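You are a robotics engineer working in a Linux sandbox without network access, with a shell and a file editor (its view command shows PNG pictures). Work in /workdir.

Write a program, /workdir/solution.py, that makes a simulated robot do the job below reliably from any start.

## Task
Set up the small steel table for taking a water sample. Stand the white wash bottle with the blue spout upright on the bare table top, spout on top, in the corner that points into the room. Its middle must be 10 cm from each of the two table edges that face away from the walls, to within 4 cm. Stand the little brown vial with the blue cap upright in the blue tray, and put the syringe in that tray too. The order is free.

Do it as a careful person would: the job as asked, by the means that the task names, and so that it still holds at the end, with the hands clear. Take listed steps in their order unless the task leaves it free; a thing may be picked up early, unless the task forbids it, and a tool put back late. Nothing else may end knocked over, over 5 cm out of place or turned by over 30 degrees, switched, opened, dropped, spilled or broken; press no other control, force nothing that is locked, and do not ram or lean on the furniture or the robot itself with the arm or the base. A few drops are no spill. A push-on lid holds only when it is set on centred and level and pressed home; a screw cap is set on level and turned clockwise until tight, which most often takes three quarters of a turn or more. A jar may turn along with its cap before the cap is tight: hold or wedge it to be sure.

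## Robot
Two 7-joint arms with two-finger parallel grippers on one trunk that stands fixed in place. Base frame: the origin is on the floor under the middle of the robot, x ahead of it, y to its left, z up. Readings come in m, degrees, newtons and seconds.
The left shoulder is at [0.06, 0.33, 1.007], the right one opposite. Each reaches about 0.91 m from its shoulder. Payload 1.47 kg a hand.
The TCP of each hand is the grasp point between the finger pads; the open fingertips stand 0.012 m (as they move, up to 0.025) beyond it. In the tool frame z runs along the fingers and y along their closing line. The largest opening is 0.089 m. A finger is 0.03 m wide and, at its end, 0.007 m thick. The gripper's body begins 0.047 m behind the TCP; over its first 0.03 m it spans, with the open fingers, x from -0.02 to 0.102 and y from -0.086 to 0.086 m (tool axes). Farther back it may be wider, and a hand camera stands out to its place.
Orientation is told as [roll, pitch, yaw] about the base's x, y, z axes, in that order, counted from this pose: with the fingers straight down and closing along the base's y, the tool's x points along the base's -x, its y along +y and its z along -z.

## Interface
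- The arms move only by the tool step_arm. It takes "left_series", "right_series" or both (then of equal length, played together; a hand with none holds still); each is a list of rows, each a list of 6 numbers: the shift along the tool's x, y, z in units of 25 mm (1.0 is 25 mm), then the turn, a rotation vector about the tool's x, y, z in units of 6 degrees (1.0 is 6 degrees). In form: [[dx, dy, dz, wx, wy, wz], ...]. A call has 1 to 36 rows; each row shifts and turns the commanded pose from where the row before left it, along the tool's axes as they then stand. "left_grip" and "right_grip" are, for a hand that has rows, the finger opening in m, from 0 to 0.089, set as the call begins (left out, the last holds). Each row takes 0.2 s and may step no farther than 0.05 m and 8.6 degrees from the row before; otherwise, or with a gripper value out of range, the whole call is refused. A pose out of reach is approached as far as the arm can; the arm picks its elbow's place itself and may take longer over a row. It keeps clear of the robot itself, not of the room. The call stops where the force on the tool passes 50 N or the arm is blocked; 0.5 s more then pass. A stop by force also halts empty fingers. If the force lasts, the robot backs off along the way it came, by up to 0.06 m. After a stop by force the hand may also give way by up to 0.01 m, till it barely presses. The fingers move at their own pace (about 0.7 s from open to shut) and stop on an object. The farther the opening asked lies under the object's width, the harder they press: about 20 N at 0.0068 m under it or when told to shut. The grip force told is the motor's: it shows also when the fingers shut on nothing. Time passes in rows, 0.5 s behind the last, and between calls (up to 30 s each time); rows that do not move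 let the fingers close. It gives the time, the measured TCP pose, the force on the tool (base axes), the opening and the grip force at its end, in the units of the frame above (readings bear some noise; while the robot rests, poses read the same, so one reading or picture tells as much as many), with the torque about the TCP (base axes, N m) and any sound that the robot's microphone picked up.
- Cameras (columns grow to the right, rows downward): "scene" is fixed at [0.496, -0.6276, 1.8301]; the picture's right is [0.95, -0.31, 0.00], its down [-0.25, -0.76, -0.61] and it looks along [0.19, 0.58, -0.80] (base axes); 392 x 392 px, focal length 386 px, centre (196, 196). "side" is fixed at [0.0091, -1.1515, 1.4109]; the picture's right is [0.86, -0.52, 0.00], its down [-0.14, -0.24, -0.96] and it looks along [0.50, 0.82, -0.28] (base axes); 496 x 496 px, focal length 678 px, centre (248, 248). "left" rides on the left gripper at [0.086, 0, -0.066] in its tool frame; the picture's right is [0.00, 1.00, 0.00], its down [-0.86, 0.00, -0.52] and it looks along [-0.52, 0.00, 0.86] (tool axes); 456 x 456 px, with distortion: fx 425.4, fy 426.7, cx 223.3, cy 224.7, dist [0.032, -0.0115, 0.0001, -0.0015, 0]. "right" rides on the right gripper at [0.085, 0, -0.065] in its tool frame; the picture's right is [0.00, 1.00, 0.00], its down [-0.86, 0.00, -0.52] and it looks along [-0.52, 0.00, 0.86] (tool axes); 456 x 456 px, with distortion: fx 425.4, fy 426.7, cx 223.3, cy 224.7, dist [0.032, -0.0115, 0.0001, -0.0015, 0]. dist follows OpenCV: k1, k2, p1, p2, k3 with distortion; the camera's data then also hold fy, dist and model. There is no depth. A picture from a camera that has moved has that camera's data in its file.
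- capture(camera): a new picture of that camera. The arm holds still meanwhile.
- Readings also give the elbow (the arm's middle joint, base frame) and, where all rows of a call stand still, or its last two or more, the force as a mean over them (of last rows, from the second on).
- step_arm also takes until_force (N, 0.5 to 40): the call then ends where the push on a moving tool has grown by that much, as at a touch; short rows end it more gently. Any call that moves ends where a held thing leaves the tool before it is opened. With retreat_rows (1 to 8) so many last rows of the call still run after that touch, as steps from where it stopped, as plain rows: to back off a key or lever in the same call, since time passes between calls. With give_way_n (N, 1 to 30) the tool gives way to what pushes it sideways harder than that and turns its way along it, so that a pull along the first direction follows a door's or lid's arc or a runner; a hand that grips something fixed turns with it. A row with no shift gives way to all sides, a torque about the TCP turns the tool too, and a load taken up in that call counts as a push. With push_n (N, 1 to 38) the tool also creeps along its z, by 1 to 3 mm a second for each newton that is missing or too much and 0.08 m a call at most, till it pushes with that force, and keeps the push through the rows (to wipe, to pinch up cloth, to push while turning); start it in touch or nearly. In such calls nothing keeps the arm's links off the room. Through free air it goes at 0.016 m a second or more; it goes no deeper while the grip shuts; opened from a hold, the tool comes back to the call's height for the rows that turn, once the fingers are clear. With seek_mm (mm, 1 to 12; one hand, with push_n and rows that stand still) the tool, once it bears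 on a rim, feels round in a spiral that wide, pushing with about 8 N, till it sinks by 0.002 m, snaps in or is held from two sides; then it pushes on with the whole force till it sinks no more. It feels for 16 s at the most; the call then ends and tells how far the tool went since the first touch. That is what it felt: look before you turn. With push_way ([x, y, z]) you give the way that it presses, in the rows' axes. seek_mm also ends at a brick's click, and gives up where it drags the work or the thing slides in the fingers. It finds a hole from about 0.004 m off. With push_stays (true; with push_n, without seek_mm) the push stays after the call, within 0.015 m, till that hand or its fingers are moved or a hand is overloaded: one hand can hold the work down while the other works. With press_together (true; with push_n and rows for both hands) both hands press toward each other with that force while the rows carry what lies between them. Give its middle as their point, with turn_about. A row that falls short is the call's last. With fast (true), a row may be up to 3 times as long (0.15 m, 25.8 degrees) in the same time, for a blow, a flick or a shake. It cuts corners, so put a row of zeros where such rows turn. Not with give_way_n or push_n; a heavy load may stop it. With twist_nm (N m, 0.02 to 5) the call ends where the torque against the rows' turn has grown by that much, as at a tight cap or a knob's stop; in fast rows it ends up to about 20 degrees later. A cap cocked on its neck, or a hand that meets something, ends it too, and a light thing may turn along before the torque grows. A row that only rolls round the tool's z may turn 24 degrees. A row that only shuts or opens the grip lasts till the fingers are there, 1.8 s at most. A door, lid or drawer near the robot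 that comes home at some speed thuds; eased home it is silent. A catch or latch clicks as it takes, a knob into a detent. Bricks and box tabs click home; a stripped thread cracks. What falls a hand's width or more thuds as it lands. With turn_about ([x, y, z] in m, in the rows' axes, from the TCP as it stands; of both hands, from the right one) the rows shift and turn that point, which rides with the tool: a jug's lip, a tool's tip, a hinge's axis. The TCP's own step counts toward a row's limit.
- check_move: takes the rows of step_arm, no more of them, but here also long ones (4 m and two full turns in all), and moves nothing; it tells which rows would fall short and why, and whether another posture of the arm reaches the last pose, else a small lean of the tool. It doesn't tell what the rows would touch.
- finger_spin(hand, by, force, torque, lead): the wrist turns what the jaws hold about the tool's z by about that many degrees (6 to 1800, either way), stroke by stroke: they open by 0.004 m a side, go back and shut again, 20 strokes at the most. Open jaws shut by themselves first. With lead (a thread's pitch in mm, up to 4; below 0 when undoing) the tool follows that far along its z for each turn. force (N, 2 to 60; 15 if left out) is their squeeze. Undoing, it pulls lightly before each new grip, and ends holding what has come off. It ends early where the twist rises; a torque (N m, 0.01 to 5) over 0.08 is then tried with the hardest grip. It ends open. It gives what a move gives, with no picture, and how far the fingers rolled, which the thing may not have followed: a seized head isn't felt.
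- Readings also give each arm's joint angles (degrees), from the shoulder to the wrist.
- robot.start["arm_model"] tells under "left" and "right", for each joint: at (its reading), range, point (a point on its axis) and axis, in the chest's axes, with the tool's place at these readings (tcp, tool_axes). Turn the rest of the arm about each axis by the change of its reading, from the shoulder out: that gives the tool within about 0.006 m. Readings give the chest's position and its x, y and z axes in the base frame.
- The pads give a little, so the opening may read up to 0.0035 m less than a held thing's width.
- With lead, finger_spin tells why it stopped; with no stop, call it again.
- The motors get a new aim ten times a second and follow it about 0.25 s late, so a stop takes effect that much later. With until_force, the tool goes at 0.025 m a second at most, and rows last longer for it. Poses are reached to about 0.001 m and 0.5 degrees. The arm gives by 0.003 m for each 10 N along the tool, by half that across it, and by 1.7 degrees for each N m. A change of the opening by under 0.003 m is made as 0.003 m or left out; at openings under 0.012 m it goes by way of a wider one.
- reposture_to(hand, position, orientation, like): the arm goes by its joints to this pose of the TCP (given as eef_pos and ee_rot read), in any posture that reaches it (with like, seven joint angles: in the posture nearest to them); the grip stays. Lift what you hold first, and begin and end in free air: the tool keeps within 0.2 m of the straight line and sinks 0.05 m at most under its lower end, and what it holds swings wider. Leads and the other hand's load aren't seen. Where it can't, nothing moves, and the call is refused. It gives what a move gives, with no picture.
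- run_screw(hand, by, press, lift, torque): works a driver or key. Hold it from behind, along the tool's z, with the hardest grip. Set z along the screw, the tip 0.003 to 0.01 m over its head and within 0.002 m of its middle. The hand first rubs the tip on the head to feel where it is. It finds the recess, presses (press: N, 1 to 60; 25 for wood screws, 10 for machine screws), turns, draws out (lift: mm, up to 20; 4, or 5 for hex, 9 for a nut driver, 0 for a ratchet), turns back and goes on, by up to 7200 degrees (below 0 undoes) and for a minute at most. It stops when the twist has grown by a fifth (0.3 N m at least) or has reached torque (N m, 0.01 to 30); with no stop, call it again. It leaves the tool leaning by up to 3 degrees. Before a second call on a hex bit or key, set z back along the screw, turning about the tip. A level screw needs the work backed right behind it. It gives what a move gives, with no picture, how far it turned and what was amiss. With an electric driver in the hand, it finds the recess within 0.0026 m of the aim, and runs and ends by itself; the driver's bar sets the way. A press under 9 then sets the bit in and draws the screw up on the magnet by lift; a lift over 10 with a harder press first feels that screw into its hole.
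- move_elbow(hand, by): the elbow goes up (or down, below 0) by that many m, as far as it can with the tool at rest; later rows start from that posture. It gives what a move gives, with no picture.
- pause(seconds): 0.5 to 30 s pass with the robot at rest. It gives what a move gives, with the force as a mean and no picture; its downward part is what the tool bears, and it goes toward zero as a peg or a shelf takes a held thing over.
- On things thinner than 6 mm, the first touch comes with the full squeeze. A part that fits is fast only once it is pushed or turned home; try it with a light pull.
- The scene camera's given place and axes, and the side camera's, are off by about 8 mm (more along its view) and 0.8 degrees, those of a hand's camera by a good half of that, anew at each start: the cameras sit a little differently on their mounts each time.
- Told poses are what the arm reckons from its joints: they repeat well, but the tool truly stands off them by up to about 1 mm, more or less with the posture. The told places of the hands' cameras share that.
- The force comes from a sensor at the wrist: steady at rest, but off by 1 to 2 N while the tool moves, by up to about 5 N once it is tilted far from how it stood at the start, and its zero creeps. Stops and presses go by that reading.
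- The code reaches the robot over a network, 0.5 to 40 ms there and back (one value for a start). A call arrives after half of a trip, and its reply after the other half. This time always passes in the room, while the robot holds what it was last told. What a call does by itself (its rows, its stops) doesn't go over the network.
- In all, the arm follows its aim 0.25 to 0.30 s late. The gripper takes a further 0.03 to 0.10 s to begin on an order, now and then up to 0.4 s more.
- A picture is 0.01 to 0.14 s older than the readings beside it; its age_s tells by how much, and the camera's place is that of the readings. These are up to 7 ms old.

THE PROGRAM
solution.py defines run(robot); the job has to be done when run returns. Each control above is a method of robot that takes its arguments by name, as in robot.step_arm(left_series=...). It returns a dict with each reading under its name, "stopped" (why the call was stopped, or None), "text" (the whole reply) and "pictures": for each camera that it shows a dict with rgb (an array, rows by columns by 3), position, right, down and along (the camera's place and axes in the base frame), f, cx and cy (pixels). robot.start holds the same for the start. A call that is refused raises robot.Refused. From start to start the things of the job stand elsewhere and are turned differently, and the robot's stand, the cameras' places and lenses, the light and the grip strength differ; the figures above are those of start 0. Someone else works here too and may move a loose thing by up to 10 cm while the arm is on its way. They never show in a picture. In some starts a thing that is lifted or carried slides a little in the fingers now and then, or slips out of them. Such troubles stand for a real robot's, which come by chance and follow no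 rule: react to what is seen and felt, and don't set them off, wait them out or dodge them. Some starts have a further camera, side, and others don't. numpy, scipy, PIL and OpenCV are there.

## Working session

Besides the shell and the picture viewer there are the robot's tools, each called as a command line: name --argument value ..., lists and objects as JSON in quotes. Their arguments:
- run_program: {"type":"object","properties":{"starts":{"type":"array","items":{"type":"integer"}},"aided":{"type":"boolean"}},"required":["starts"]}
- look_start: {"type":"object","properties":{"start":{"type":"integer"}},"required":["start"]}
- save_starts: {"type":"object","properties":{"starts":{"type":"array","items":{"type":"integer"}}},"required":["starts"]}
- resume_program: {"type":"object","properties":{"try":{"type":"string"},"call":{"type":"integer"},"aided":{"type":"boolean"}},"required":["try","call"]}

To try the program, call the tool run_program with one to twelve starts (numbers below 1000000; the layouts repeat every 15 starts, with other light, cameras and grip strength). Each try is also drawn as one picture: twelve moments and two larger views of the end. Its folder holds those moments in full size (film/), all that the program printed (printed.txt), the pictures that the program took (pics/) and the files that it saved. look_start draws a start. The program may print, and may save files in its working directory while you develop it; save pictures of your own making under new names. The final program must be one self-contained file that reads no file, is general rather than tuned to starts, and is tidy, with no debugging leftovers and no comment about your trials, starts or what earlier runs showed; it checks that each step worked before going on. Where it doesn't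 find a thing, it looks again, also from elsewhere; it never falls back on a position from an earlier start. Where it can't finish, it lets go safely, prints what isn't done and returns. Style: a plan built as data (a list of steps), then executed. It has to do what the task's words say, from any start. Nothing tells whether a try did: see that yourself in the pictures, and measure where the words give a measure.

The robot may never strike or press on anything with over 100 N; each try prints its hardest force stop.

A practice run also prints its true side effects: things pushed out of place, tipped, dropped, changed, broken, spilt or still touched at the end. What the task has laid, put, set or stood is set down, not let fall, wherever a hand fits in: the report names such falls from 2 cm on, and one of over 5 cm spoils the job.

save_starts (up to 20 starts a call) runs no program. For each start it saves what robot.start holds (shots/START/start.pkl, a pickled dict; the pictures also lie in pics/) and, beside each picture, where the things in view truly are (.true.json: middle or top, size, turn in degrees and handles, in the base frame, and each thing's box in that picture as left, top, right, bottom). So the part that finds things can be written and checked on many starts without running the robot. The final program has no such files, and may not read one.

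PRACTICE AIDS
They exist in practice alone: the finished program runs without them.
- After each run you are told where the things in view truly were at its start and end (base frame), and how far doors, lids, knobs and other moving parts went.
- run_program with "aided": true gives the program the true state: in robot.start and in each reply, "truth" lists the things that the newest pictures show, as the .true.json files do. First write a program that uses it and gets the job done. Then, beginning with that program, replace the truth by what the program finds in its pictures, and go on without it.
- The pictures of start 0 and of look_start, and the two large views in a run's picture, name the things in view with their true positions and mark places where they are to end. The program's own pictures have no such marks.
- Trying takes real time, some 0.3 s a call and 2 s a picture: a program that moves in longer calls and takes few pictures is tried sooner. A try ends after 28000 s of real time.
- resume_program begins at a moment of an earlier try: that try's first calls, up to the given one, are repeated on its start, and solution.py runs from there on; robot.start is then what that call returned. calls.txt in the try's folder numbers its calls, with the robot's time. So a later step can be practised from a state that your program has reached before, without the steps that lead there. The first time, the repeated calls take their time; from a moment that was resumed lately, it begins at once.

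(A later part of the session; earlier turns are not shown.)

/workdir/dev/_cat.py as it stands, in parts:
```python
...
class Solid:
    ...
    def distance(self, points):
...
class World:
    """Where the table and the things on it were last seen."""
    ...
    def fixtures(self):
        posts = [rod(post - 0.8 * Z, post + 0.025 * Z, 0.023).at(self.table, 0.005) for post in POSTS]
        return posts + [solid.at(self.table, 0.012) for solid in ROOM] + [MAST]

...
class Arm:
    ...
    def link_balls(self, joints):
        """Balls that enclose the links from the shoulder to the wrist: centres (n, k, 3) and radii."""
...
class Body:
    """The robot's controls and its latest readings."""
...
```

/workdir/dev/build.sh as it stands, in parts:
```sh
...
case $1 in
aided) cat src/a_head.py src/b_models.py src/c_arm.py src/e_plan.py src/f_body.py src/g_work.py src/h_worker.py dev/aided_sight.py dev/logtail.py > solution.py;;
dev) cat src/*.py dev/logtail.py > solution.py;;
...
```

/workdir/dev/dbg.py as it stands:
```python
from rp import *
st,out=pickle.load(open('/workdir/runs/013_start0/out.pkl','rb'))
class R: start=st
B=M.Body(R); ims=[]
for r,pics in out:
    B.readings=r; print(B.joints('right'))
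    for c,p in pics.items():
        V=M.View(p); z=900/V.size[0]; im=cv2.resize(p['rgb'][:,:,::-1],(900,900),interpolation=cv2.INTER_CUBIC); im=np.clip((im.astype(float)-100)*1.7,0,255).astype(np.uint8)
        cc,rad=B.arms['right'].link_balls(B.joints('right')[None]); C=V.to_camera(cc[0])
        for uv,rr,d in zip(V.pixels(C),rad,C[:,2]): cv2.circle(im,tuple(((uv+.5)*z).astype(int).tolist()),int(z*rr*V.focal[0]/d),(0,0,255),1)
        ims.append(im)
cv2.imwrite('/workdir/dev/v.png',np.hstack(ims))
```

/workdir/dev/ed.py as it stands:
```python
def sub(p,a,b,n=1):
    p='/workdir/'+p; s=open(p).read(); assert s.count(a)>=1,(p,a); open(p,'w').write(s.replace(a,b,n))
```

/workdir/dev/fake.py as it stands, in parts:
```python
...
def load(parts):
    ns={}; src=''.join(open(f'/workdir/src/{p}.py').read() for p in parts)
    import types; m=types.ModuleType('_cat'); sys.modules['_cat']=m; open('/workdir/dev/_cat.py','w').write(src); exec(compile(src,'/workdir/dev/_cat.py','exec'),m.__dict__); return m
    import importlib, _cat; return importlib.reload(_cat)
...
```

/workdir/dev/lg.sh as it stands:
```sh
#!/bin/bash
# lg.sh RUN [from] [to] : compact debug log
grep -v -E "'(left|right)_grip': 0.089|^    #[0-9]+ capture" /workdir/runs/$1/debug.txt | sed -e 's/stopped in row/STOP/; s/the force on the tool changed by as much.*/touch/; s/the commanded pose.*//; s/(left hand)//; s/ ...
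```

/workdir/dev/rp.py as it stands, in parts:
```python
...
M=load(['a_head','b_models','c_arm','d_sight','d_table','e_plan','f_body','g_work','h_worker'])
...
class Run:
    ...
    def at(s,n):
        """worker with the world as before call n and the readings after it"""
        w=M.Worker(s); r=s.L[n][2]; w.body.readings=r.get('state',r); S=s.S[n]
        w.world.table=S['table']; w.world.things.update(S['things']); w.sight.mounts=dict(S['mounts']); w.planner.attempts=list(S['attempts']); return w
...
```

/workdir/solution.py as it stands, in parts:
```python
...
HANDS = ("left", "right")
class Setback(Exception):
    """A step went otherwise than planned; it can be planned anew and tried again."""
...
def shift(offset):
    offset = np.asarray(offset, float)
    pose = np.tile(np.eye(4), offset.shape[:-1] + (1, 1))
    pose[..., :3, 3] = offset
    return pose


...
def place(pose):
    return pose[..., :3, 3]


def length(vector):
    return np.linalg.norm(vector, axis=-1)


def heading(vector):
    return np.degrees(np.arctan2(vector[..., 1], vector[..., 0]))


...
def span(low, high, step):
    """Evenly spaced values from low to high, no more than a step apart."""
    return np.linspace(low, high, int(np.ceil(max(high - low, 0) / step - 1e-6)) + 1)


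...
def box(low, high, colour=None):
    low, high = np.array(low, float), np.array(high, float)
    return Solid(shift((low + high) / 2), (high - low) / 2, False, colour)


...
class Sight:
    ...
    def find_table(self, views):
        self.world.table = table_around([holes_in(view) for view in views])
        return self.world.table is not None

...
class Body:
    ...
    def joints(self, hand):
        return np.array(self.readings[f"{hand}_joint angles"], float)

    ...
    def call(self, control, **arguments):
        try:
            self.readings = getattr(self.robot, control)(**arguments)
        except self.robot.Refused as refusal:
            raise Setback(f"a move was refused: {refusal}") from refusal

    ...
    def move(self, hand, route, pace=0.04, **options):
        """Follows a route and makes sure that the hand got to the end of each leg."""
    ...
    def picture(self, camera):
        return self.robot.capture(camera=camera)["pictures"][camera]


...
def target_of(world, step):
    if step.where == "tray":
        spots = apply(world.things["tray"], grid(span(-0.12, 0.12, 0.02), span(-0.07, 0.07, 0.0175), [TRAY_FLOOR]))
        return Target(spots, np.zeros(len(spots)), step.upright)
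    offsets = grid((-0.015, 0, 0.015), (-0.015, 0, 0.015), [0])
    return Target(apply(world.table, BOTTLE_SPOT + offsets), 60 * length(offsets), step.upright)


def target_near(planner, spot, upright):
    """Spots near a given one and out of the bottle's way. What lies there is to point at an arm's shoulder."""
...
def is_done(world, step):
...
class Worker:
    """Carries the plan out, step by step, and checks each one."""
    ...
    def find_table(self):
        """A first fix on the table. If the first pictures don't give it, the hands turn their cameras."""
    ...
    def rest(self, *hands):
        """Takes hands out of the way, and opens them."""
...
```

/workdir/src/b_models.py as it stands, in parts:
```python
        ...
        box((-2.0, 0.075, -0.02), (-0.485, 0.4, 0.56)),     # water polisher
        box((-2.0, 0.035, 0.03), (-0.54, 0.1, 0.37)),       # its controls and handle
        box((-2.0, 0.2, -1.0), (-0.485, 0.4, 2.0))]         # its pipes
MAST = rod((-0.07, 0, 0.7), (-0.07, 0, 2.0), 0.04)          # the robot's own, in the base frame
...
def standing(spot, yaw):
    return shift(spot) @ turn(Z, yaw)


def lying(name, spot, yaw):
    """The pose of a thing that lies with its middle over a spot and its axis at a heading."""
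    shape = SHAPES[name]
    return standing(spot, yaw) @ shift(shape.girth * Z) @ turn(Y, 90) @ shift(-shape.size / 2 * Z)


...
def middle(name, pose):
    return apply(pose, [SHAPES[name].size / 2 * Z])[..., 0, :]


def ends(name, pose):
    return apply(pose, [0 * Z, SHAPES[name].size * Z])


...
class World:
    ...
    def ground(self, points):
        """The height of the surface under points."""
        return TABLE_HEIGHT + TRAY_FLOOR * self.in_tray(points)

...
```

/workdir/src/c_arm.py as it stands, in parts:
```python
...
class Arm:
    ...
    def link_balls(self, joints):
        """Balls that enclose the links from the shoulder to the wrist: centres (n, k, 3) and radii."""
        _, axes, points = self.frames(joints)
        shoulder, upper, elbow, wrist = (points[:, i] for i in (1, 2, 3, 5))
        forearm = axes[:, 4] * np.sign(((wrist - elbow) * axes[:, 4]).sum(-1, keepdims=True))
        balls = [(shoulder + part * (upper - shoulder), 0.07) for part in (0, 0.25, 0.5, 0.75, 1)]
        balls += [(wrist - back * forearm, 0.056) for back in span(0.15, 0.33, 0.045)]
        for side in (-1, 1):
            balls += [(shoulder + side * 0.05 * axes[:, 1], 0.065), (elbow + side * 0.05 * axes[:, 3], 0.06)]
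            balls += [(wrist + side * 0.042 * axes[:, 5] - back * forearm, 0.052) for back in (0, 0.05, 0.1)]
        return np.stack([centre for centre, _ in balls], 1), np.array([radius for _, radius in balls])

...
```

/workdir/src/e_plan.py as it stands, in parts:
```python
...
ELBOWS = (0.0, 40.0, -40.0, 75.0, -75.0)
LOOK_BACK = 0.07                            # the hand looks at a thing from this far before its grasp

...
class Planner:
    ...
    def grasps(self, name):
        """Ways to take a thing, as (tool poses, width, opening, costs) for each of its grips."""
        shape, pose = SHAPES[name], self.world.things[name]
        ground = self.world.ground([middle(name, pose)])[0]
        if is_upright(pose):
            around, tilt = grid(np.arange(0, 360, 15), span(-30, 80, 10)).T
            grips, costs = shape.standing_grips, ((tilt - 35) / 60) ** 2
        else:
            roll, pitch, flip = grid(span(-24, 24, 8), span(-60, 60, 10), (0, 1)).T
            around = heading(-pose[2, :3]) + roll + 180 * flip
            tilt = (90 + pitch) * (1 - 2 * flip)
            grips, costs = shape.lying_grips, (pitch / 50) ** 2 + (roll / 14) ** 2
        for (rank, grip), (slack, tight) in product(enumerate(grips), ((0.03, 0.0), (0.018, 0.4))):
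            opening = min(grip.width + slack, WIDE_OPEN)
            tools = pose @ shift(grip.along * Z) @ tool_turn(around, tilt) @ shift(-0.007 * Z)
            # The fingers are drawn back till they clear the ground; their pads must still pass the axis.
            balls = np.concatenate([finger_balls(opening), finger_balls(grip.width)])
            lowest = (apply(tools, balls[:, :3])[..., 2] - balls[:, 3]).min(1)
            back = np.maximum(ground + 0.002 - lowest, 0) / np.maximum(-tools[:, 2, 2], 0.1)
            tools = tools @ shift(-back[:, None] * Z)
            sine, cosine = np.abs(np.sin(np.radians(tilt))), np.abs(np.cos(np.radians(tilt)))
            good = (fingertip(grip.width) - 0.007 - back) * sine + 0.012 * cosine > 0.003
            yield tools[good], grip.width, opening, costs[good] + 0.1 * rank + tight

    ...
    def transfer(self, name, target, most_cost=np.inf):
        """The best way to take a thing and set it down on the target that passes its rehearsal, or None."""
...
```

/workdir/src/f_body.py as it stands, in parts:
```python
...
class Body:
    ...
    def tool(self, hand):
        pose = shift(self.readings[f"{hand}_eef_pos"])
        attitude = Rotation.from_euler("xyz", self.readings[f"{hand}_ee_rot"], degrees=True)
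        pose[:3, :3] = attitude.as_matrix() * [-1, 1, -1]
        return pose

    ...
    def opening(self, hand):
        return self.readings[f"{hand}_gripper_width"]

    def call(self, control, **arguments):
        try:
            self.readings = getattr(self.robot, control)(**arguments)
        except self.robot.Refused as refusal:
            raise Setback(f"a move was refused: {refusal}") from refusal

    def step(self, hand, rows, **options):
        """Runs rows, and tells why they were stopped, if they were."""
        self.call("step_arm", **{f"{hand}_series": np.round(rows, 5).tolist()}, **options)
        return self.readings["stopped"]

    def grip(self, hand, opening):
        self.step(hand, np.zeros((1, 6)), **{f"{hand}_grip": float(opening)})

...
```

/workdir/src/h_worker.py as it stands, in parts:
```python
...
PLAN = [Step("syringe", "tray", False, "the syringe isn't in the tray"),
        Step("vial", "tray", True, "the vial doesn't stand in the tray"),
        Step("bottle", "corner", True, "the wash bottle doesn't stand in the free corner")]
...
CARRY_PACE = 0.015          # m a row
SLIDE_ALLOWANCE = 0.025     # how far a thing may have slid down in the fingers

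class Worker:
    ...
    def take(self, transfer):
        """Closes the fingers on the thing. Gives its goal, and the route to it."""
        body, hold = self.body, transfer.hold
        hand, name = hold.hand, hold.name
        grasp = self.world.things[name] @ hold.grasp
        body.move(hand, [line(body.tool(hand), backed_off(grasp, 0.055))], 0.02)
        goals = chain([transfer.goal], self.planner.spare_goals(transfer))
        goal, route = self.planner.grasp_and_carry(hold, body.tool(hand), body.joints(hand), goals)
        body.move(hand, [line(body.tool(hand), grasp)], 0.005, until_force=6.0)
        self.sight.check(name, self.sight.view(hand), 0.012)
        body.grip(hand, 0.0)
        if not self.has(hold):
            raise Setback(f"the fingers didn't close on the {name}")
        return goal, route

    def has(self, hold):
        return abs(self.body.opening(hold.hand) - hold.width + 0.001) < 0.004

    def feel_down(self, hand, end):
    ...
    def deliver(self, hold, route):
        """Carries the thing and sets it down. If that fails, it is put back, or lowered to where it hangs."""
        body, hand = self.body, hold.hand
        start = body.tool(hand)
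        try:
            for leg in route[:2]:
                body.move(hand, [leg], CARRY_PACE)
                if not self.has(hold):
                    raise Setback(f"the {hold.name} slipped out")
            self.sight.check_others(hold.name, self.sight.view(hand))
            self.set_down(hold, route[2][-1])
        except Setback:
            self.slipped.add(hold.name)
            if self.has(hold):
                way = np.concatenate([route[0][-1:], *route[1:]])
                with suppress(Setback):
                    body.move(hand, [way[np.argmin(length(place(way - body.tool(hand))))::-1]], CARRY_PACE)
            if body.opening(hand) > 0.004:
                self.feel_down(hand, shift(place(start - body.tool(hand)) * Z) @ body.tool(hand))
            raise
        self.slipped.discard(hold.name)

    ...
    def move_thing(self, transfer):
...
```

View /workdir/dev/v.png

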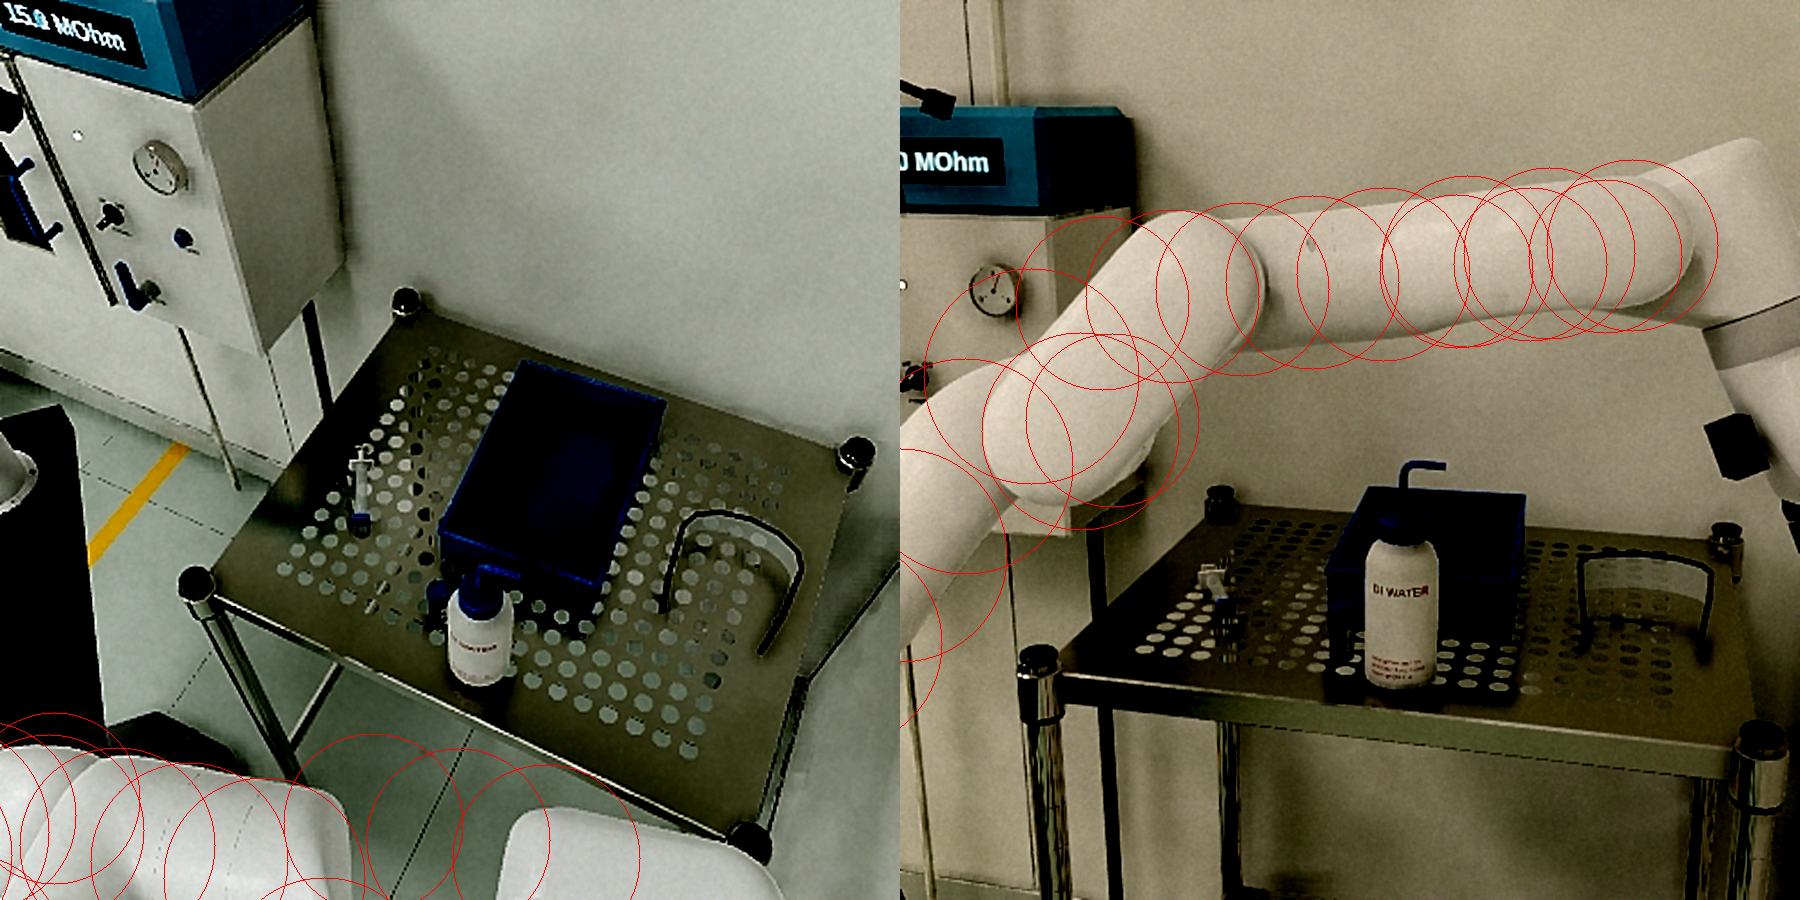

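```bash
cd /workdir && python3 - <<'E'
import sys; sys.path.insert(0,'dev')
from ed import sub
sub('src/c_arm.py','''        balls = [(shoulder + part * (upper - shoulder), 0.07) for part in (0, 0.25, 0.5, 0.75, 1)]
        balls += [(wrist - back * forearm, 0.056) for back in span(0.15, 0.33, 0.045)]
        for side in (-1, 1):
            balls += [(shoulder + side * 0.05 * axes[:, 1], 0.065), (elbow + side * 0.05 * axes[:, 3], 0.06)]
            balls += [(wrist + side * 0.042 * axes[:, 5] - back * forearm, 0.052) for back in (0, 0.05, 0.1)]
''','''        knuckle, outward = wrist - 0.265 * forearm, np.sign(self.shoulder[1]) * axes
        balls = [(shoulder + part * (upper - shoulder), 0.07) for part in (0, 0.25, 0.5, 0.75, 1)]
        balls += [(shoulder + side * 0.05 * axes[:, 1], 0.065) for side in (-1, 1)]
        balls += [(elbow - 0.04 * outward[:, 3], 0.06), (wrist - 0.03 * outward[:, 5], 0.055)]
        balls += [(elbow + part * (knuckle - elbow) + 0.07 * outward[:, 3], 0.058) for part in (0, 0.5, 1)]
        balls += [(wrist - back * forearm, 0.056) for back in span(0, 0.31, 0.045)]
        balls += [(wrist - back * forearm + 0.05 * outward[:, 5], 0.055) for back in (0, 0.045, 0.09, 0.135)]
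''')
E
cat > dev/probe_arm.py <<'E'

import pickle
def run(robot):
    w=Worker(robot); w.find_table(); w.rest(*HANDS); B=w.body; home=B.joints('right'); out=[]
    B.move('right',[np.linspace(home,[-22,36,-25,62,0,60,0],30)])
    for by in (-0.06,-0.06,-0.05):
        B.call('move_elbow',hand='right',by=by)
        out.append((B.readings,{c:B.picture(c) for c in ('side',)}))
    pickle.dump((robot.start,out),open('out.pkl','wb'))
E
cat src/*.py dev/probe_arm.py > solution.py
```

```text
(no output)
```

run_program --starts '[0]' --aided true

```text
start 0: the program ran to its end; ended at 20 s after 14 calls; force stops 0; side effects: none; picture: runs/014_start0/film.png
truly, at the start (base frame, m): sample vial middle [0.616, -0.151, 0.88], turned 45.0 degrees; blue parts tray top [0.816, -0.033, 0.854], turned 48.0 degrees; filter syringe middle [0.575, 0.06, 0.861], turned 74.0 degrees; wash bottle middle [0.645, -0.225, 0.965], turned -37.0 degrees; service table top [0.785, -0.064, 0.85], turned 135.0 degrees; water polisher flush button middle [0.433, 0.391, 1.06], slid to -0.0 (shut 0.0, open 0.003); water polisher power switch middle [0.346, 0.473, 1.06], turned to 90.0 degrees (shut 0.0, open 90.0)
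truly, at the end (base frame, m): sample vial middle [0.616, -0.151, 0.88], turned 45.0 degrees; blue parts tray top [0.816, -0.033, 0.854], turned 48.0 degrees; filter syringe middle [0.575, 0.06, 0.861], turned 74.0 degrees; wash bottle middle [0.645, -0.225, 0.965], turned -37.0 degrees; service table top [0.785, -0.064, 0.85], turned 135.0 degrees; water polisher flush button middle [0.433, 0.391, 1.06], slid to -0.0 (shut 0.0, open 0.003); water polisher power switch middle [0.346, 0.473, 1.06], turned to 90.0 degrees (shut 0.0, open 90.0); water polisher feed valve middle [0.341, 0.44, 0.951], turned to 90.0 degrees (shut 0.0, open 90.0)
truly, parts that move: water polisher flush button slides from 0 (shut) to 3 (open) mm: -0 at the start, -0 to -0 on the way, -0 at the end; water polisher power switch turns from 0 (shut) to 90 (open) degrees: 90 at the start, 90 to 90 on the way, 90 at the end; water polisher feed valve turns from 0 (shut) to 90 (open) degrees: 90 at the start, 90 to 90 on the way, 90 at the end
```

```bash
cd /workdir/dev && sed -i 's/013_start0/014_start0/; s/900/640/g' dbg.py && python3 dbg.py
```

```text
[ -1.   57.5 -81.4  58.8  52.6  72.1 -20.5]
[  -3.8   75.  -112.1   57.1   85.7   88.4  -25.5]
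[ -13.5   88.8 -141.3   58.3  116.5  104.5  -22.9]
```

View /workdir/dev/v.png

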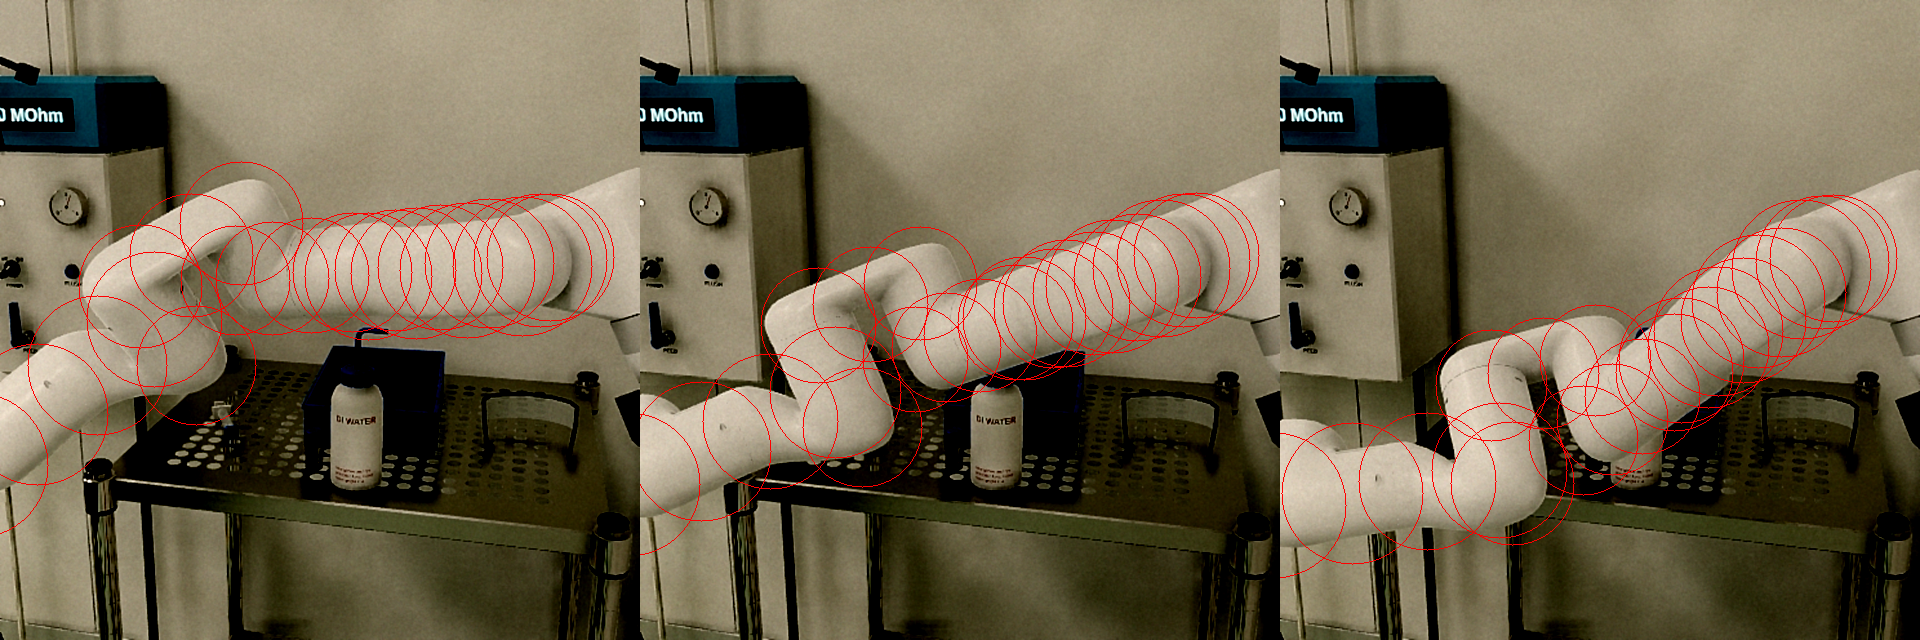

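```bash
cd /workdir; cat > dev/dbg.py <<'E'
from rp import *
import glob
R=Run('011_start117')
for n in (203,204,205,207,212,213):
    w=R.at(n); q=w.body.joints('left'); c,rad=w.body.arms['left'].link_balls(q[None]); F=w.world.fixtures()
    print(n,np.array([(s.distance(c[0])-rad).min() for s in F[4:9]]))
for f in sorted(glob.glob('/workdir/runs/011_*')):
    R=Run(f.split('/')[-1]); lo=[]
    for n,(k,kw,r) in enumerate(R.L):
        if n and k!='capture':
            w=M.World(); w.table=R.S[len(R.S)]['table']
            if n==1: B=M.Body(R)
            c,rad=B.arms['left'].link_balls(np.array([r['left_joint angles']])); lo.append(min((s.distance(c[0])-rad).min() for s in w.fixtures()[4:9]))
    print(f[-3:],np.sort(lo)[:3],end='; ')
E
cd dev; python3 dbg.py; cd ..; echo; for s in 111 107; do dev/lg.sh 011_start$s | sed -n '/TRANSFER/,$p' | head -16| grep -v -E "find (tray|glasses|bottle|vial)"; echo; done; dev/lg.sh 011_start112 | sed -n '/TRANSFER vial/,$p' | head -24
```

```text
203 [0.43  0.659 0.164 0.14  0.289]
204 [ 0.185  0.683 -0.011 -0.041  0.1  ]
205 [ 0.187  0.682 -0.011 -0.04   0.102]
207 [ 0.18   0.687 -0.022 -0.039  0.097]
212 [ 0.196  0.688 -0.012 -0.039  0.106]
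213 [ 0.222  0.712  0.014 -0.002  0.121]
106 [-0.027 -0.027 -0.026]; 107 [0.024 0.026 0.026]; 109 [-0.029 -0.029 -0.029]; 110 [0.022 0.022 0.022]; 111 [0.028 0.029 0.03 ]; 112 [0.013 0.015 0.016]; 113 [-0.028 -0.028 -0.027]; 114 [0.14  0.166 0.299]; 116 [-0.015 -0.015 -0.015]; 117 [-0.041 -0.04  -0.039]; 118 [0.004 0.004 0.004]; 119 [-0.022 -0.016 -0.016]; 
TRANSFER syringe left cost 1.3 tilt 20 op 0.046 el 0.0 to [0.774 0.07  0.865]
#28 t72.2 left {'left_grip': 0.046} z 1.3072 w 0.046 g 0.0 F [-0.3, 0.4, -0.2]  
find syringe 1v 0.78 [0.531 0.077 0.861] lying -160
find syringe 1v 0.80 [0.531 0.077 0.861] lying -160
find syringe 1v 0.76 [0.53  0.078 0.861] lying -160
#37 t84.3 left {'until_force': 6.0} z 0.8988 w 0.046 g 0.1 F [-0.6, -0.3, 1.1] STOP 12 : touch
#38 t85.0 left {'left_grip': 0.046} z 0.8989 w 0.0456 g 0.1 F [-0.4, -0.3, 1.0]  
!! move_thing the left hand didn't get there: STOP 12 : touch
SURVEY
truth syringe [0.479, 0.099, 0.861] -161.0 0
table [ 0.7509 -0.0297  0.85  ] -44.57 6 views [-4.7  1.9  2.5] [ 0.5  1.8 -2.6]
find syringe 6v 0.71 [0.479 0.096 0.861] lying -160

TRANSFER syringe right cost 0.6 tilt 20 op 0.046 el 0.0 to [ 0.756 -0.004  0.865]
#36 t81.0 right {'right_grip': 0.046} z 1.3067 w 0.0464 g 0.1 F [0.3, -0.1, 0.1]  
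find syringe 1v 0.77 [0.627 0.162 0.861] lying 56
find syringe 1v 0.72 [0.627 0.161 0.861] lying 58
find syringe 1v 0.72 [0.627 0.16  0.861] lying 57
#45 t93.5 right {'until_force': 6.0} z 0.8781 w 0.0464 g 0.0 F [0.1, 0.5, 0.1]  
truth syringe [0.689, 0.167, 0.861] 59.0 0
find syringe 1v 0.59 [0.689 0.171 0.861] lying 62
#47 t94.7 right {'right_grip': 0.046} z 0.8781 w 0.0464 g 0.1 F [0.2, 0.4, 0.2]  
!! move_thing the syringe isn't where it should be
SURVEY
table [ 0.7515 -0.0273  0.85  ] -44.92 6 views [0.1 5.4 8.5] [-0.2  0.7  1.6]
find syringe 6v 0.70 [0.69  0.168 0.861] lying 59

TRANSFER vial right cost 0.1 tilt 20 op 0.057 el 0.0 to [ 0.614 -0.071  0.884]
#51 t119.7 right {'right_grip': 0.056999999999999995} z 1.3071 w 0.0567 g 0.1 F [0.1, 0.2, 0.0]  
find vial 1v 0.77 [ 0.553 -0.19   0.88 ] up 0
find vial 1v 0.79 [ 0.553 -0.19   0.88 ] up 0
find vial 1v 0.63 [ 0.556 -0.188  0.88 ] up 0
#59 t130.5 right {'until_force': 6.0} z 0.9018 w 0.0567 g 0.1 F [0.1, 0.1, 0.0]  
find vial 1v 0.66 [ 0.553 -0.191  0.88 ] up 0
#61 t131.7 right {'right_grip': 0.0} z 0.9018 w 0.0264 g 28.0 F [0.2, 0.2, -0.3]  
truth vial [0.609, -0.074, 0.979] -92.0 2
#65 t140.7 right {'until_force': 6.0} z 0.9303 w 0.0264 g 27.8 F [0.2, 0.1, -0.2]  
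#66 t145.4 right {'until_force': 3.0} z 0.9054 w 0.0264 g 27.6 F [0.3, 0.0, 0.5] STOP 21 : touch
touch -0.2 mm
#67 t146.5 right {'right_grip': 0.056999999999999995} z 0.9054 w 0.0567 g 0.0 F [0.4, 0.3, 0.1]  
truth vial [0.61, -0.073, 0.884] -92.0 0
find vial 1v 0.45 [ 0.698 -0.014  0.884] up 0
!! move_thing the vial isn't where it should be
SURVEY
table [ 0.7513 -0.0271  0.85  ] -44.93 6 views [6.1 0.1 0.4] [-5.2 -3.2 -7.2]
find tray 6v 0.78 [ 0.672 -0.014  0.85 ] up 43
find bottle 6v 0.83 [ 0.843 -0.168  0.965] up -88
find glasses 6v 0.82 [ 0.976 -0.102  0.85 ] up -45
find syringe 6v 0.57 [ 0.674 -0.017  0.865] lying 150
find vial 6v 0.55 [ 0.61  -0.073  0.884] up 0
TRANSFER bottle right cost 0.4 tilt 70 op 0.076 el 0.0 to [0.447 0.022 0.965]
```

```bash
cd /workdir && dev/lg.sh 011_start116 | sed -n '/TRANSFER/,$p' | grep -v -E "find (tray|glasses|vial)|^table|find .* 1v" | head -70;  dev/lg.sh 011_start110 | sed -n '/TRANSFER/,$p' | grep -v -E "find (tray|glasses|vial)|^table|find .* 1v" | head -10
```

```text
TRANSFER syringe left cost 0.5 tilt 10 op 0.046 el -40.0 to [0.73  0.1   0.865]
#27 t69.3 left {'left_grip': 0.046} z 1.3066 w 0.0456 g 0.0 F [0.1, -0.4, -0.3]  
#36 t81.0 left {'until_force': 6.0} z 0.8773 w 0.0456 g 0.1 F [-0.3, 0.4, 0.3]  
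truth syringe [0.742, 0.295, 0.861] -105.0 0
#38 t82.0 left {'left_grip': 0.046} z 0.8775 w 0.0456 g 0.0 F [-0.3, 0.4, 0.3]  
!! move_thing the syringe isn't where it should be
SURVEY
find bottle 6v 0.81 [ 0.851 -0.359  0.965] up -111
find syringe 6v 0.66 [0.742 0.293 0.861] lying -104
TRANSFER syringe left cost 1.0 tilt 10 op 0.046 el -40.0 to [0.724 0.117 0.865]
#65 t125.4 left {'left_grip': 0.046} z 1.3067 w 0.0464 g 0.1 F [0.5, 0.1, 0.0]  
#74 t136.9 left {'until_force': 6.0} z 0.8785 w 0.0464 g 0.0 F [0.2, 0.4, 0.0]  
#76 t138.2 left {'left_grip': 0.0} z 0.8785 w 0.016 g 27.8 F [0.1, 0.4, -0.4]  
truth syringe [0.724, 0.118, 0.959] 165.0 1
#80 t149.2 left {'until_force': 6.0} z 0.9073 w 0.016 g 27.5 F [-0.2, 0.2, 0.3]  
#81 t153.9 left {'until_force': 3.0} z 0.882 w 0.016 g 27.9 F [0.0, -0.2, 0.6] STOP 21 : touch
touch -0.7 mm
#82 t154.9 left {'left_grip': 0.046} z 0.8819 w 0.0464 g 0.1 F [-0.3, -0.1, -0.1]  
truth syringe [0.725, 0.116, 0.865] 165.0 0
TRANSFER vial left cost 0.4 tilt 20 op 0.057 el 0.0 to [0.77  0.16  0.884]
#89 t168.6 left {'left_grip': 0.056999999999999995} z 1.3065 w 0.0567 g 0.1 F [-0.1, -0.1, -0.1]  
#97 t178.0 left {'until_force': 6.0} z 0.9014 w 0.0567 g 0.1 F [0.4, -0.2, -0.2]  
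#99 t179.3 left {'left_grip': 0.0} z 0.9015 w 0.026 g 27.3 F [-0.1, -0.2, 0.4]  
truth vial [0.769, 0.161, 0.978] -55.0 0
#103 t191.0 left {'until_force': 6.0} z 0.9313 w 0.026 g 27.8 F [0.2, -0.5, 0.0]  
#104 t195.9 left {'until_force': 3.0} z 0.9056 w 0.026 g 28.1 F [0.3, -0.5, 0.9] STOP 22 : touch
touch 0.0 mm
#105 t196.9 left {'left_grip': 0.056999999999999995} z 0.9055 w 0.0571 g 0.0 F [0.1, -0.4, 0.4]  
truth vial [0.77, 0.161, 0.884] -55.0 0
TRANSFER bottle right cost 0.6 tilt 80 op 0.076 el 0.0 to [0.447 0.019 0.965]
#112 t207.1 right {'right_grip': 0.076} z 1.307 w 0.076 g 0.0 F [0.4, -0.1, -0.2]  
#120 t218.9 right {'until_force': 6.0} z 1.0171 w 0.076 g 0.1 F [5.2, -1.0, 3.1]  
#122 t221.0 right {'right_grip': 0.0} z 1.0169 w 0.0456 g 28.2 F [5.1, -1.8, 3.0]  
truth bottle [0.449, 0.016, 0.991] -60.0 0
#129 t245.6 right {'until_force': 3.0} z 1.017 w 0.0456 g 28.4 F [5.4, -1.2, 0.8] STOP 23 : touch
touch 0.1 mm
#130 t246.8 right {'right_grip': 0.076} z 1.017 w 0.076 g 0.1 F [5.3, -1.1, 3.2]  
!! move_thing the syringe isn't where it was
SURVEY
truth bottle [0.848, -0.359, 0.965] -111.0 0
find bottle 6v 0.80 [ 0.851 -0.357  0.965] up -106
find syringe 6v 0.59 [0.727 0.116 0.865] lying 165
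TRANSFER bottle right cost 0.8 tilt 40 op 0.076 el 0.0 to [0.447 0.019 0.965]
#159 t287.2 right {'right_grip': 0.076} z 1.3072 w 0.076 g 0.0 F [0.4, 0.0, -0.5]  
#166 t296.0 right {'until_force': 6.0} z 1.0244 w 0.076 g 0.1 F [2.1, 0.3, 0.0]  
#168 t297.9 right {'right_grip': 0.0} z 1.0254 w 0.0456 g 27.8 F [1.8, -0.8, 2.2]  
#169 t299.2 right {} z 1.0518 w 0.0128 g 17.9 F [2.5, 0.1, -0.3] STOP 2 : the held thing left the tool; 
#170 t300.5 right {'until_force': 3.0} z 1.0523 w 0.0101 g 27.9 F [1.9, 0.0, 0.6] STOP 4 : touch
#171 t302.0 right {'until_force': 3.0} z 1.0523 w 0.0101 g 27.7 F [1.8, 0.0, 0.1] STOP 5 : touch
touch 26.9 mm
#172 t303.4 right {'right_grip': 0.076} z 1.0519 w 0.076 g 0.0 F [2.3, 0.1, -0.2]  
!! move_thing the right hand didn't get there: STOP 2 : the held thing left the tool; 
SURVEY
truth bottle [0.838, -0.366, 0.965] -78.0 0
find bottle 6v 0.79 [ 0.84  -0.365  0.965] up -79
find syringe 6v 0.58 [0.728 0.115 0.865] lying 165
TRANSFER bottle right cost 0.7 tilt 60 op 0.076 el 0.0 to [0.447 0.02  0.965]
#198 t348.1 right {'right_grip': 0.076} z 1.3067 w 0.076 g 0.1 F [0.6, 0.1, -0.3]  
#205 t359.1 right {'until_force': 6.0} z 1.0209 w 0.076 g 0.1 F [4.1, -0.6, 1.7]  
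#207 t361.0 right {'right_grip': 0.0} z 1.0211 w 0.0456 g 28.3 F [3.8, -1.1, 1.8]  
truth bottle [0.45, 0.017, 0.987] -29.0 1
#212 t375.5 right {'until_force': 3.0} z 1.0208 w 0.0456 g 28.1 F [3.6, -1.6, -0.2] STOP 20 : touch
touch 1.3 mm
#213 t376.7 right {'right_grip': 0.076} z 1.0209 w 0.076 g 0.1 F [3.2, -1.8, 3.1]  
truth bottle [0.449, 0.015, 0.965] -29.0 0
SURVEY
find bottle 6v 0.67 [0.444 0.017 0.965] up -15
find syringe 6v 0.58 [0.725 0.117 0.865] lying 165
TRANSFER syringe left cost 2.0 tilt 31 op 0.046 el 0.0 to [0.842 0.11  0.865]
#26 t64.1 left {'left_grip': 0.046} z 1.3072 w 0.046 g 0.1 F [0.0, 0.2, 0.5]  
#35 t77.2 left {'until_force': 6.0} z 0.8816 w 0.0456 g 0.1 F [0.0, 0.6, 1.9]  
#37 t78.5 left {'left_grip': 0.0} z 0.8808 w 0.0156 g 24.0 F [-0.2, 0.1, 1.3]  
truth syringe [0.841, 0.109, 0.959] -166.0 1
#41 t88.9 left {'until_force': 6.0} z 0.9291 w 0.0 g 19.4 F [0.4, 0.6, 1.4] STOP 12 : the held thing left the tool; 
#42 t90.0 left {'left_grip': 0.046} z 0.929 w 0.046 g 0.1 F [0.6, 0.7, 1.3]  
!! move_thing the left hand didn't get there: STOP 12 : the held thing left the tool; 
SURVEY
truth syringe [0.848, 0.1, 0.868] -94.0 90
```

```bash
cd /workdir; cat > dev/dbg.py <<'E'
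from rp import *
import glob
for f in sorted(glob.glob('/workdir/runs/00[78]_*')+glob.glob('/workdir/runs/01[01]_*')):
    try: L=pickle.load(open(f+'/log.pkl','rb'))
    except Exception: continue
    prev=None
    for n,(k,kw,r) in enumerate(L):
        if k=='step_arm' and 'left the tool' in (r.get('stopped') or ''):
            h='left' if 'left_series' in kw else 'right'; rows=np.array(kw[h+'_series'])
            print(f[-12:],n,h,'w0',prev[h+'_gripper_width'],'->',r[h+'_gripper_width'],r[h+'_eef_pos'],r['stopped'][11:17],len(rows),'step',(rows[len(rows)//2,:3]*25).round(0),'dt',round(r['time']-prev['time'],1),[l for l in r['text'].split('\n') if 'sound' in l or 'heard' in l])
        if k!='capture': prev=r
E
cd dev; python3 dbg.py; cat aided_sight.py
```

```text
/007_start11 39 left w0 0.016 -> 0.0 [0.703, 0.1947, 0.9696] row 11 20 step [-4. 11. -1.] dt 2.8 ['heard: thud']
s/007_start2 102 right w0 0.0439 -> 0.0076 [0.6929, -0.229, 1.0386] row 1  20 step [ -1. -18.  -7.] dt 1.0 []
s/007_start4 100 right w0 0.0456 -> 0.0082 [0.4513, -0.0591, 1.0524] row 27 28 step [-10. -15.  -8.] dt 6.4 []
010_start110 40 left w0 0.0156 -> 0.0 [0.6714, 0.2823, 0.9777] row 9  9 step [  7.   2. -12.] dt 2.3 []
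011_start106 44 right w0 0.0457 -> 0.0 [0.8587, -0.335, 1.0451] row 19 19 step [ 3. 12.  8.] dt 4.3 ['heard: thud']
011_start106 117 left w0 0.0155 -> 0.0 [0.6003, 0.2102, 0.8984] row 12 24 step [10. 11.  0.] dt 2.9 []
011_start110 41 left w0 0.0156 -> 0.0 [0.8321, 0.1098, 0.9291] row 12 16 step [-2. -1.  4.] dt 3.0 []
011_start113 90 right w0 0.0461 -> 0.0088 [0.7118, -0.3118, 1.0464] row 14 20 step [ -2. -11. -10.] dt 3.2 []
011_start113 145 right w0 0.0455 -> 0.0 [0.5845, -0.1934, 1.0421] row 13 27 step [ -1. -12.  -8.] dt 2.9 []
011_start116 169 right w0 0.0456 -> 0.0128 [0.8474, -0.3511, 1.0518] row 2  2 step [  8.  -0. -10.] dt 1.3 []
011_start117 83 right w0 0.0452 -> 0.0 [0.6601, -0.068, 1.0437] row 17 35 step [ 1. 13.  7.] dt 4.1 []
NAMES={'wash bottle':'bottle','sample vial':'vial','filter syringe':'syringe','blue parts tray':'tray','safety glasses':'glasses'}
class Sight:
    def __init__(s,body,world): s.body,s.world=body,world; s.last={}
    def take(s,truth):
        W=s.world
        for t in truth:
            n=NAMES.get(t['name'])
            if not n: continue
            c=np.array(t.get('centre',t.get('top')),float); key=(c.round(3).tolist(),t['yaw'],t.get('tilt'))
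            if s.last.get(n)!=key: print('      truth',n,*key,t.get('foot_top_z')); s.last[n]=key
            f=np.r_[c[:2],0.85]
            if n=='glasses': W.things[n]=standing(f,t['yaw']+180); continue
            if n=='tray': W.things[n]=standing(f,t['yaw']); continue
            f[2]=W.ground([c])[0]
            if n=='syringe' or t['tilt']>45: W.things[n]=lying(n,f,t['yaw'])
            else: W.things[n]=standing(f,t['yaw'])
    def find_table(s):
        T=s.body.robot.start['truth']
        for cam in ['scene','side',None]:
            t=[t for t in T if t['name']=='service table']
            if t: s.world.table=standing(t[0]['top'],t[0]['yaw']+180); break
            b=[t for t in T if 'flush' in t['name']]
            if b: s.world.table=standing([b[0]['centre'][0]+0.352,b[0]['centre'][1]-0.455,0.85],-45); break
            T=s.body.robot.capture(camera=cam)['truth']
        s.take(s.body.robot.start['truth'])
    def look(s,*cams):
        for c in cams: s.take(s.body.robot.capture(camera=c)['truth'])
SHAPES['glasses']=Shape([box((-0.08,-0.08,0),(-0.06,0.06,0.045)),box((0.06,-0.08,0),(0.08,0.06,0.045)),box((-0.07,0.05,0),(0.07,0.085,0.045))])
def run(robot):
    Worker(robot).work(PLAN)
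```

```bash
cd /workdir && python3 - <<'E'
import sys; sys.path.insert(0,'dev')
from ed import sub
sub('src/h_worker.py','''        body.grip(hand, 0.0)
''','''        body.grip(hand, hold.width - SQUEEZE)
''')
sub('src/h_worker.py','''        return abs(self.body.opening(hold.hand) - hold.width + 0.001) < 0.004
''','''        body = self.body
        return abs(body.opening(hold.hand) - hold.width) < 0.005 and body.squeeze(hold.hand) > 5
''')
sub('src/h_worker.py','''SLIDE_ALLOWANCE =''','''SQUEEZE = 0.004             # the fingers go only so far under a thing's width, so they can't flick it away
SLIDE_ALLOWANCE =''')
sub('src/h_worker.py','''            if body.opening(hand) > 0.004:
''','''            if body.squeeze(hand) > 5:
''')
sub('src/f_body.py','''    def call(self, control''','''    def squeeze(self, hand):
        return self.readings[f"{hand}_finger_force"]

    def call(self, control''')
sub('src/e_plan.py','''((tilt - 35) / 60) ** 2''','''((tilt - BEST_TILT) / TILT_SPREAD) ** 2''')
sub('src/e_plan.py','''LOOK_BACK =''','''BEST_TILT, TILT_SPREAD = 35, 60
LOOK_BACK =''')
sub('src/b_models.py','''        box((-2.0, 0.035, 0.03), (-0.54, 0.1, 0.37)),       # its controls and handle
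''','''        box((-2.0, 0.05, 0.03), (-0.54, 0.1, 0.37)),        # its gauge and button
        box((-2.0, 0.03, 0.03), (-0.63, 0.1, 0.37)),        # its valve, switch and handle
''')
E
cat > dev/exp_slip.py <<'E'

# ---- experiment: how things land when they leave the fingers
import traceback
NAMES={'wash bottle':'bottle','sample vial':'vial','filter syringe':'syringe','blue parts tray':'tray','safety glasses':'glasses'}
_out=open('debug.txt','w')
def log(*a): print(*a,file=_out,flush=True)
class TrueSight:
    def __init__(s,body,world): s.body,s.world=body,world; s.T={}
    def take(s,truth):
        W=s.world
        for t in truth:
            n=NAMES.get(t['name'])
            if not n: continue
            c=np.array(t.get('centre',t.get('top')),float); f=np.r_[c[:2],0.85]; s.T[n]=(c.round(3).tolist(),t.get('yaw'),t.get('tilt'))
            if n=='glasses': W.things[n]=standing(f,t['yaw']+180); continue
            if n=='tray': W.things[n]=standing(f,t['yaw']); continue
            f[2]=W.ground([c])[0]
            if n=='syringe' or t['tilt']>45: W.things[n]=lying(n,f,t['yaw'])
            else: W.things[n]=standing(f,t['yaw'])@shift([-0.004*(n=='bottle'),0,0])
    def look(s,c='scene'): s.take(s.body.robot.capture(camera=c)['truth'])
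    def view(s,h): return h
    def check_others(s,*a): pass
    def check(s,name,h,leeway):
        if leeway>0.012: return
        b=ends(name,s.world.things[name]); s.look(h)
        if length(ends(name,s.world.things[name])-b).max()>leeway: raise Setback('moved')
def run(robot):
    w=Worker(robot); w.find_table(); S=w.sight=TrueSight(w.body,w.world); W=w.world
    for t in robot.start['truth']:
        if t['name']=='service table': W.table=standing(t['top'],t['yaw']+180)
    S.take(robot.start['truth']); w.rest(*HANDS); S.look()
    W.things.setdefault('glasses',W.table@shift([0.245,0.02,0]))
    home=middle(THING,W.things[THING])*[1,1,0]+0.85*Z; step=[s for s in PLAN if s.name==THING][0]
    for i in range(ROUNDS):
        target=target_near(w.planner,home,step.upright) if is_done(W,step) else target_of(W,step)
        t=w.planner.transfer(THING,target)
        if not t: print('none'); break
        g=W.things[THING]@t.hold.grasp; tilt=round(np.degrees(np.arccos(-g[2,2]))); h=t.hold.hand
        info={}
        old=w.let_go
        def lg(hold): info.update(p=place(w.body.tool(h)).round(3),w=w.body.opening(h),g=w.body.squeeze(h),way=round(heading(w.body.tool(h)[:3,2]))); old(hold)
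        w.let_go=lg
        try: w.move_thing(t); r='ok'
        except (Setback,NoWay) as e: r='SLIP' if 'left the tool' in str(e) or 'slipped' in str(e) else str(e)[:70]
        w.let_go=old
        try: w.rest(h)
        except Setback as e: print(e); break
        S.T.pop(THING,0); S.look()
        log(r,tilt,info,S.T.get(THING))
        if THING not in S.T: print(r,tilt,'LOST'); break
        up=S.T[THING][2]<20
        print(f"{r}{tilt}"+('' if r=='ok' else 'up' if up else 'DOWN'),end=' ')
        if not up and step.upright: break
E
cat > dev/mkexp.sh <<'E'
#!/bin/bash
cd /workdir; (cat src/*.py; echo; echo "$1"; cat dev/exp_slip.py) > solution.py; python3 -m py_compile solution.py
E
chmod +x dev/mkexp.sh; dev/mkexp.sh "THING='bottle'; ROUNDS=5; BEST_TILT=30; TILT_SPREAD=25; CARRY_PACE=0.015"
```

```text
(no output)
```

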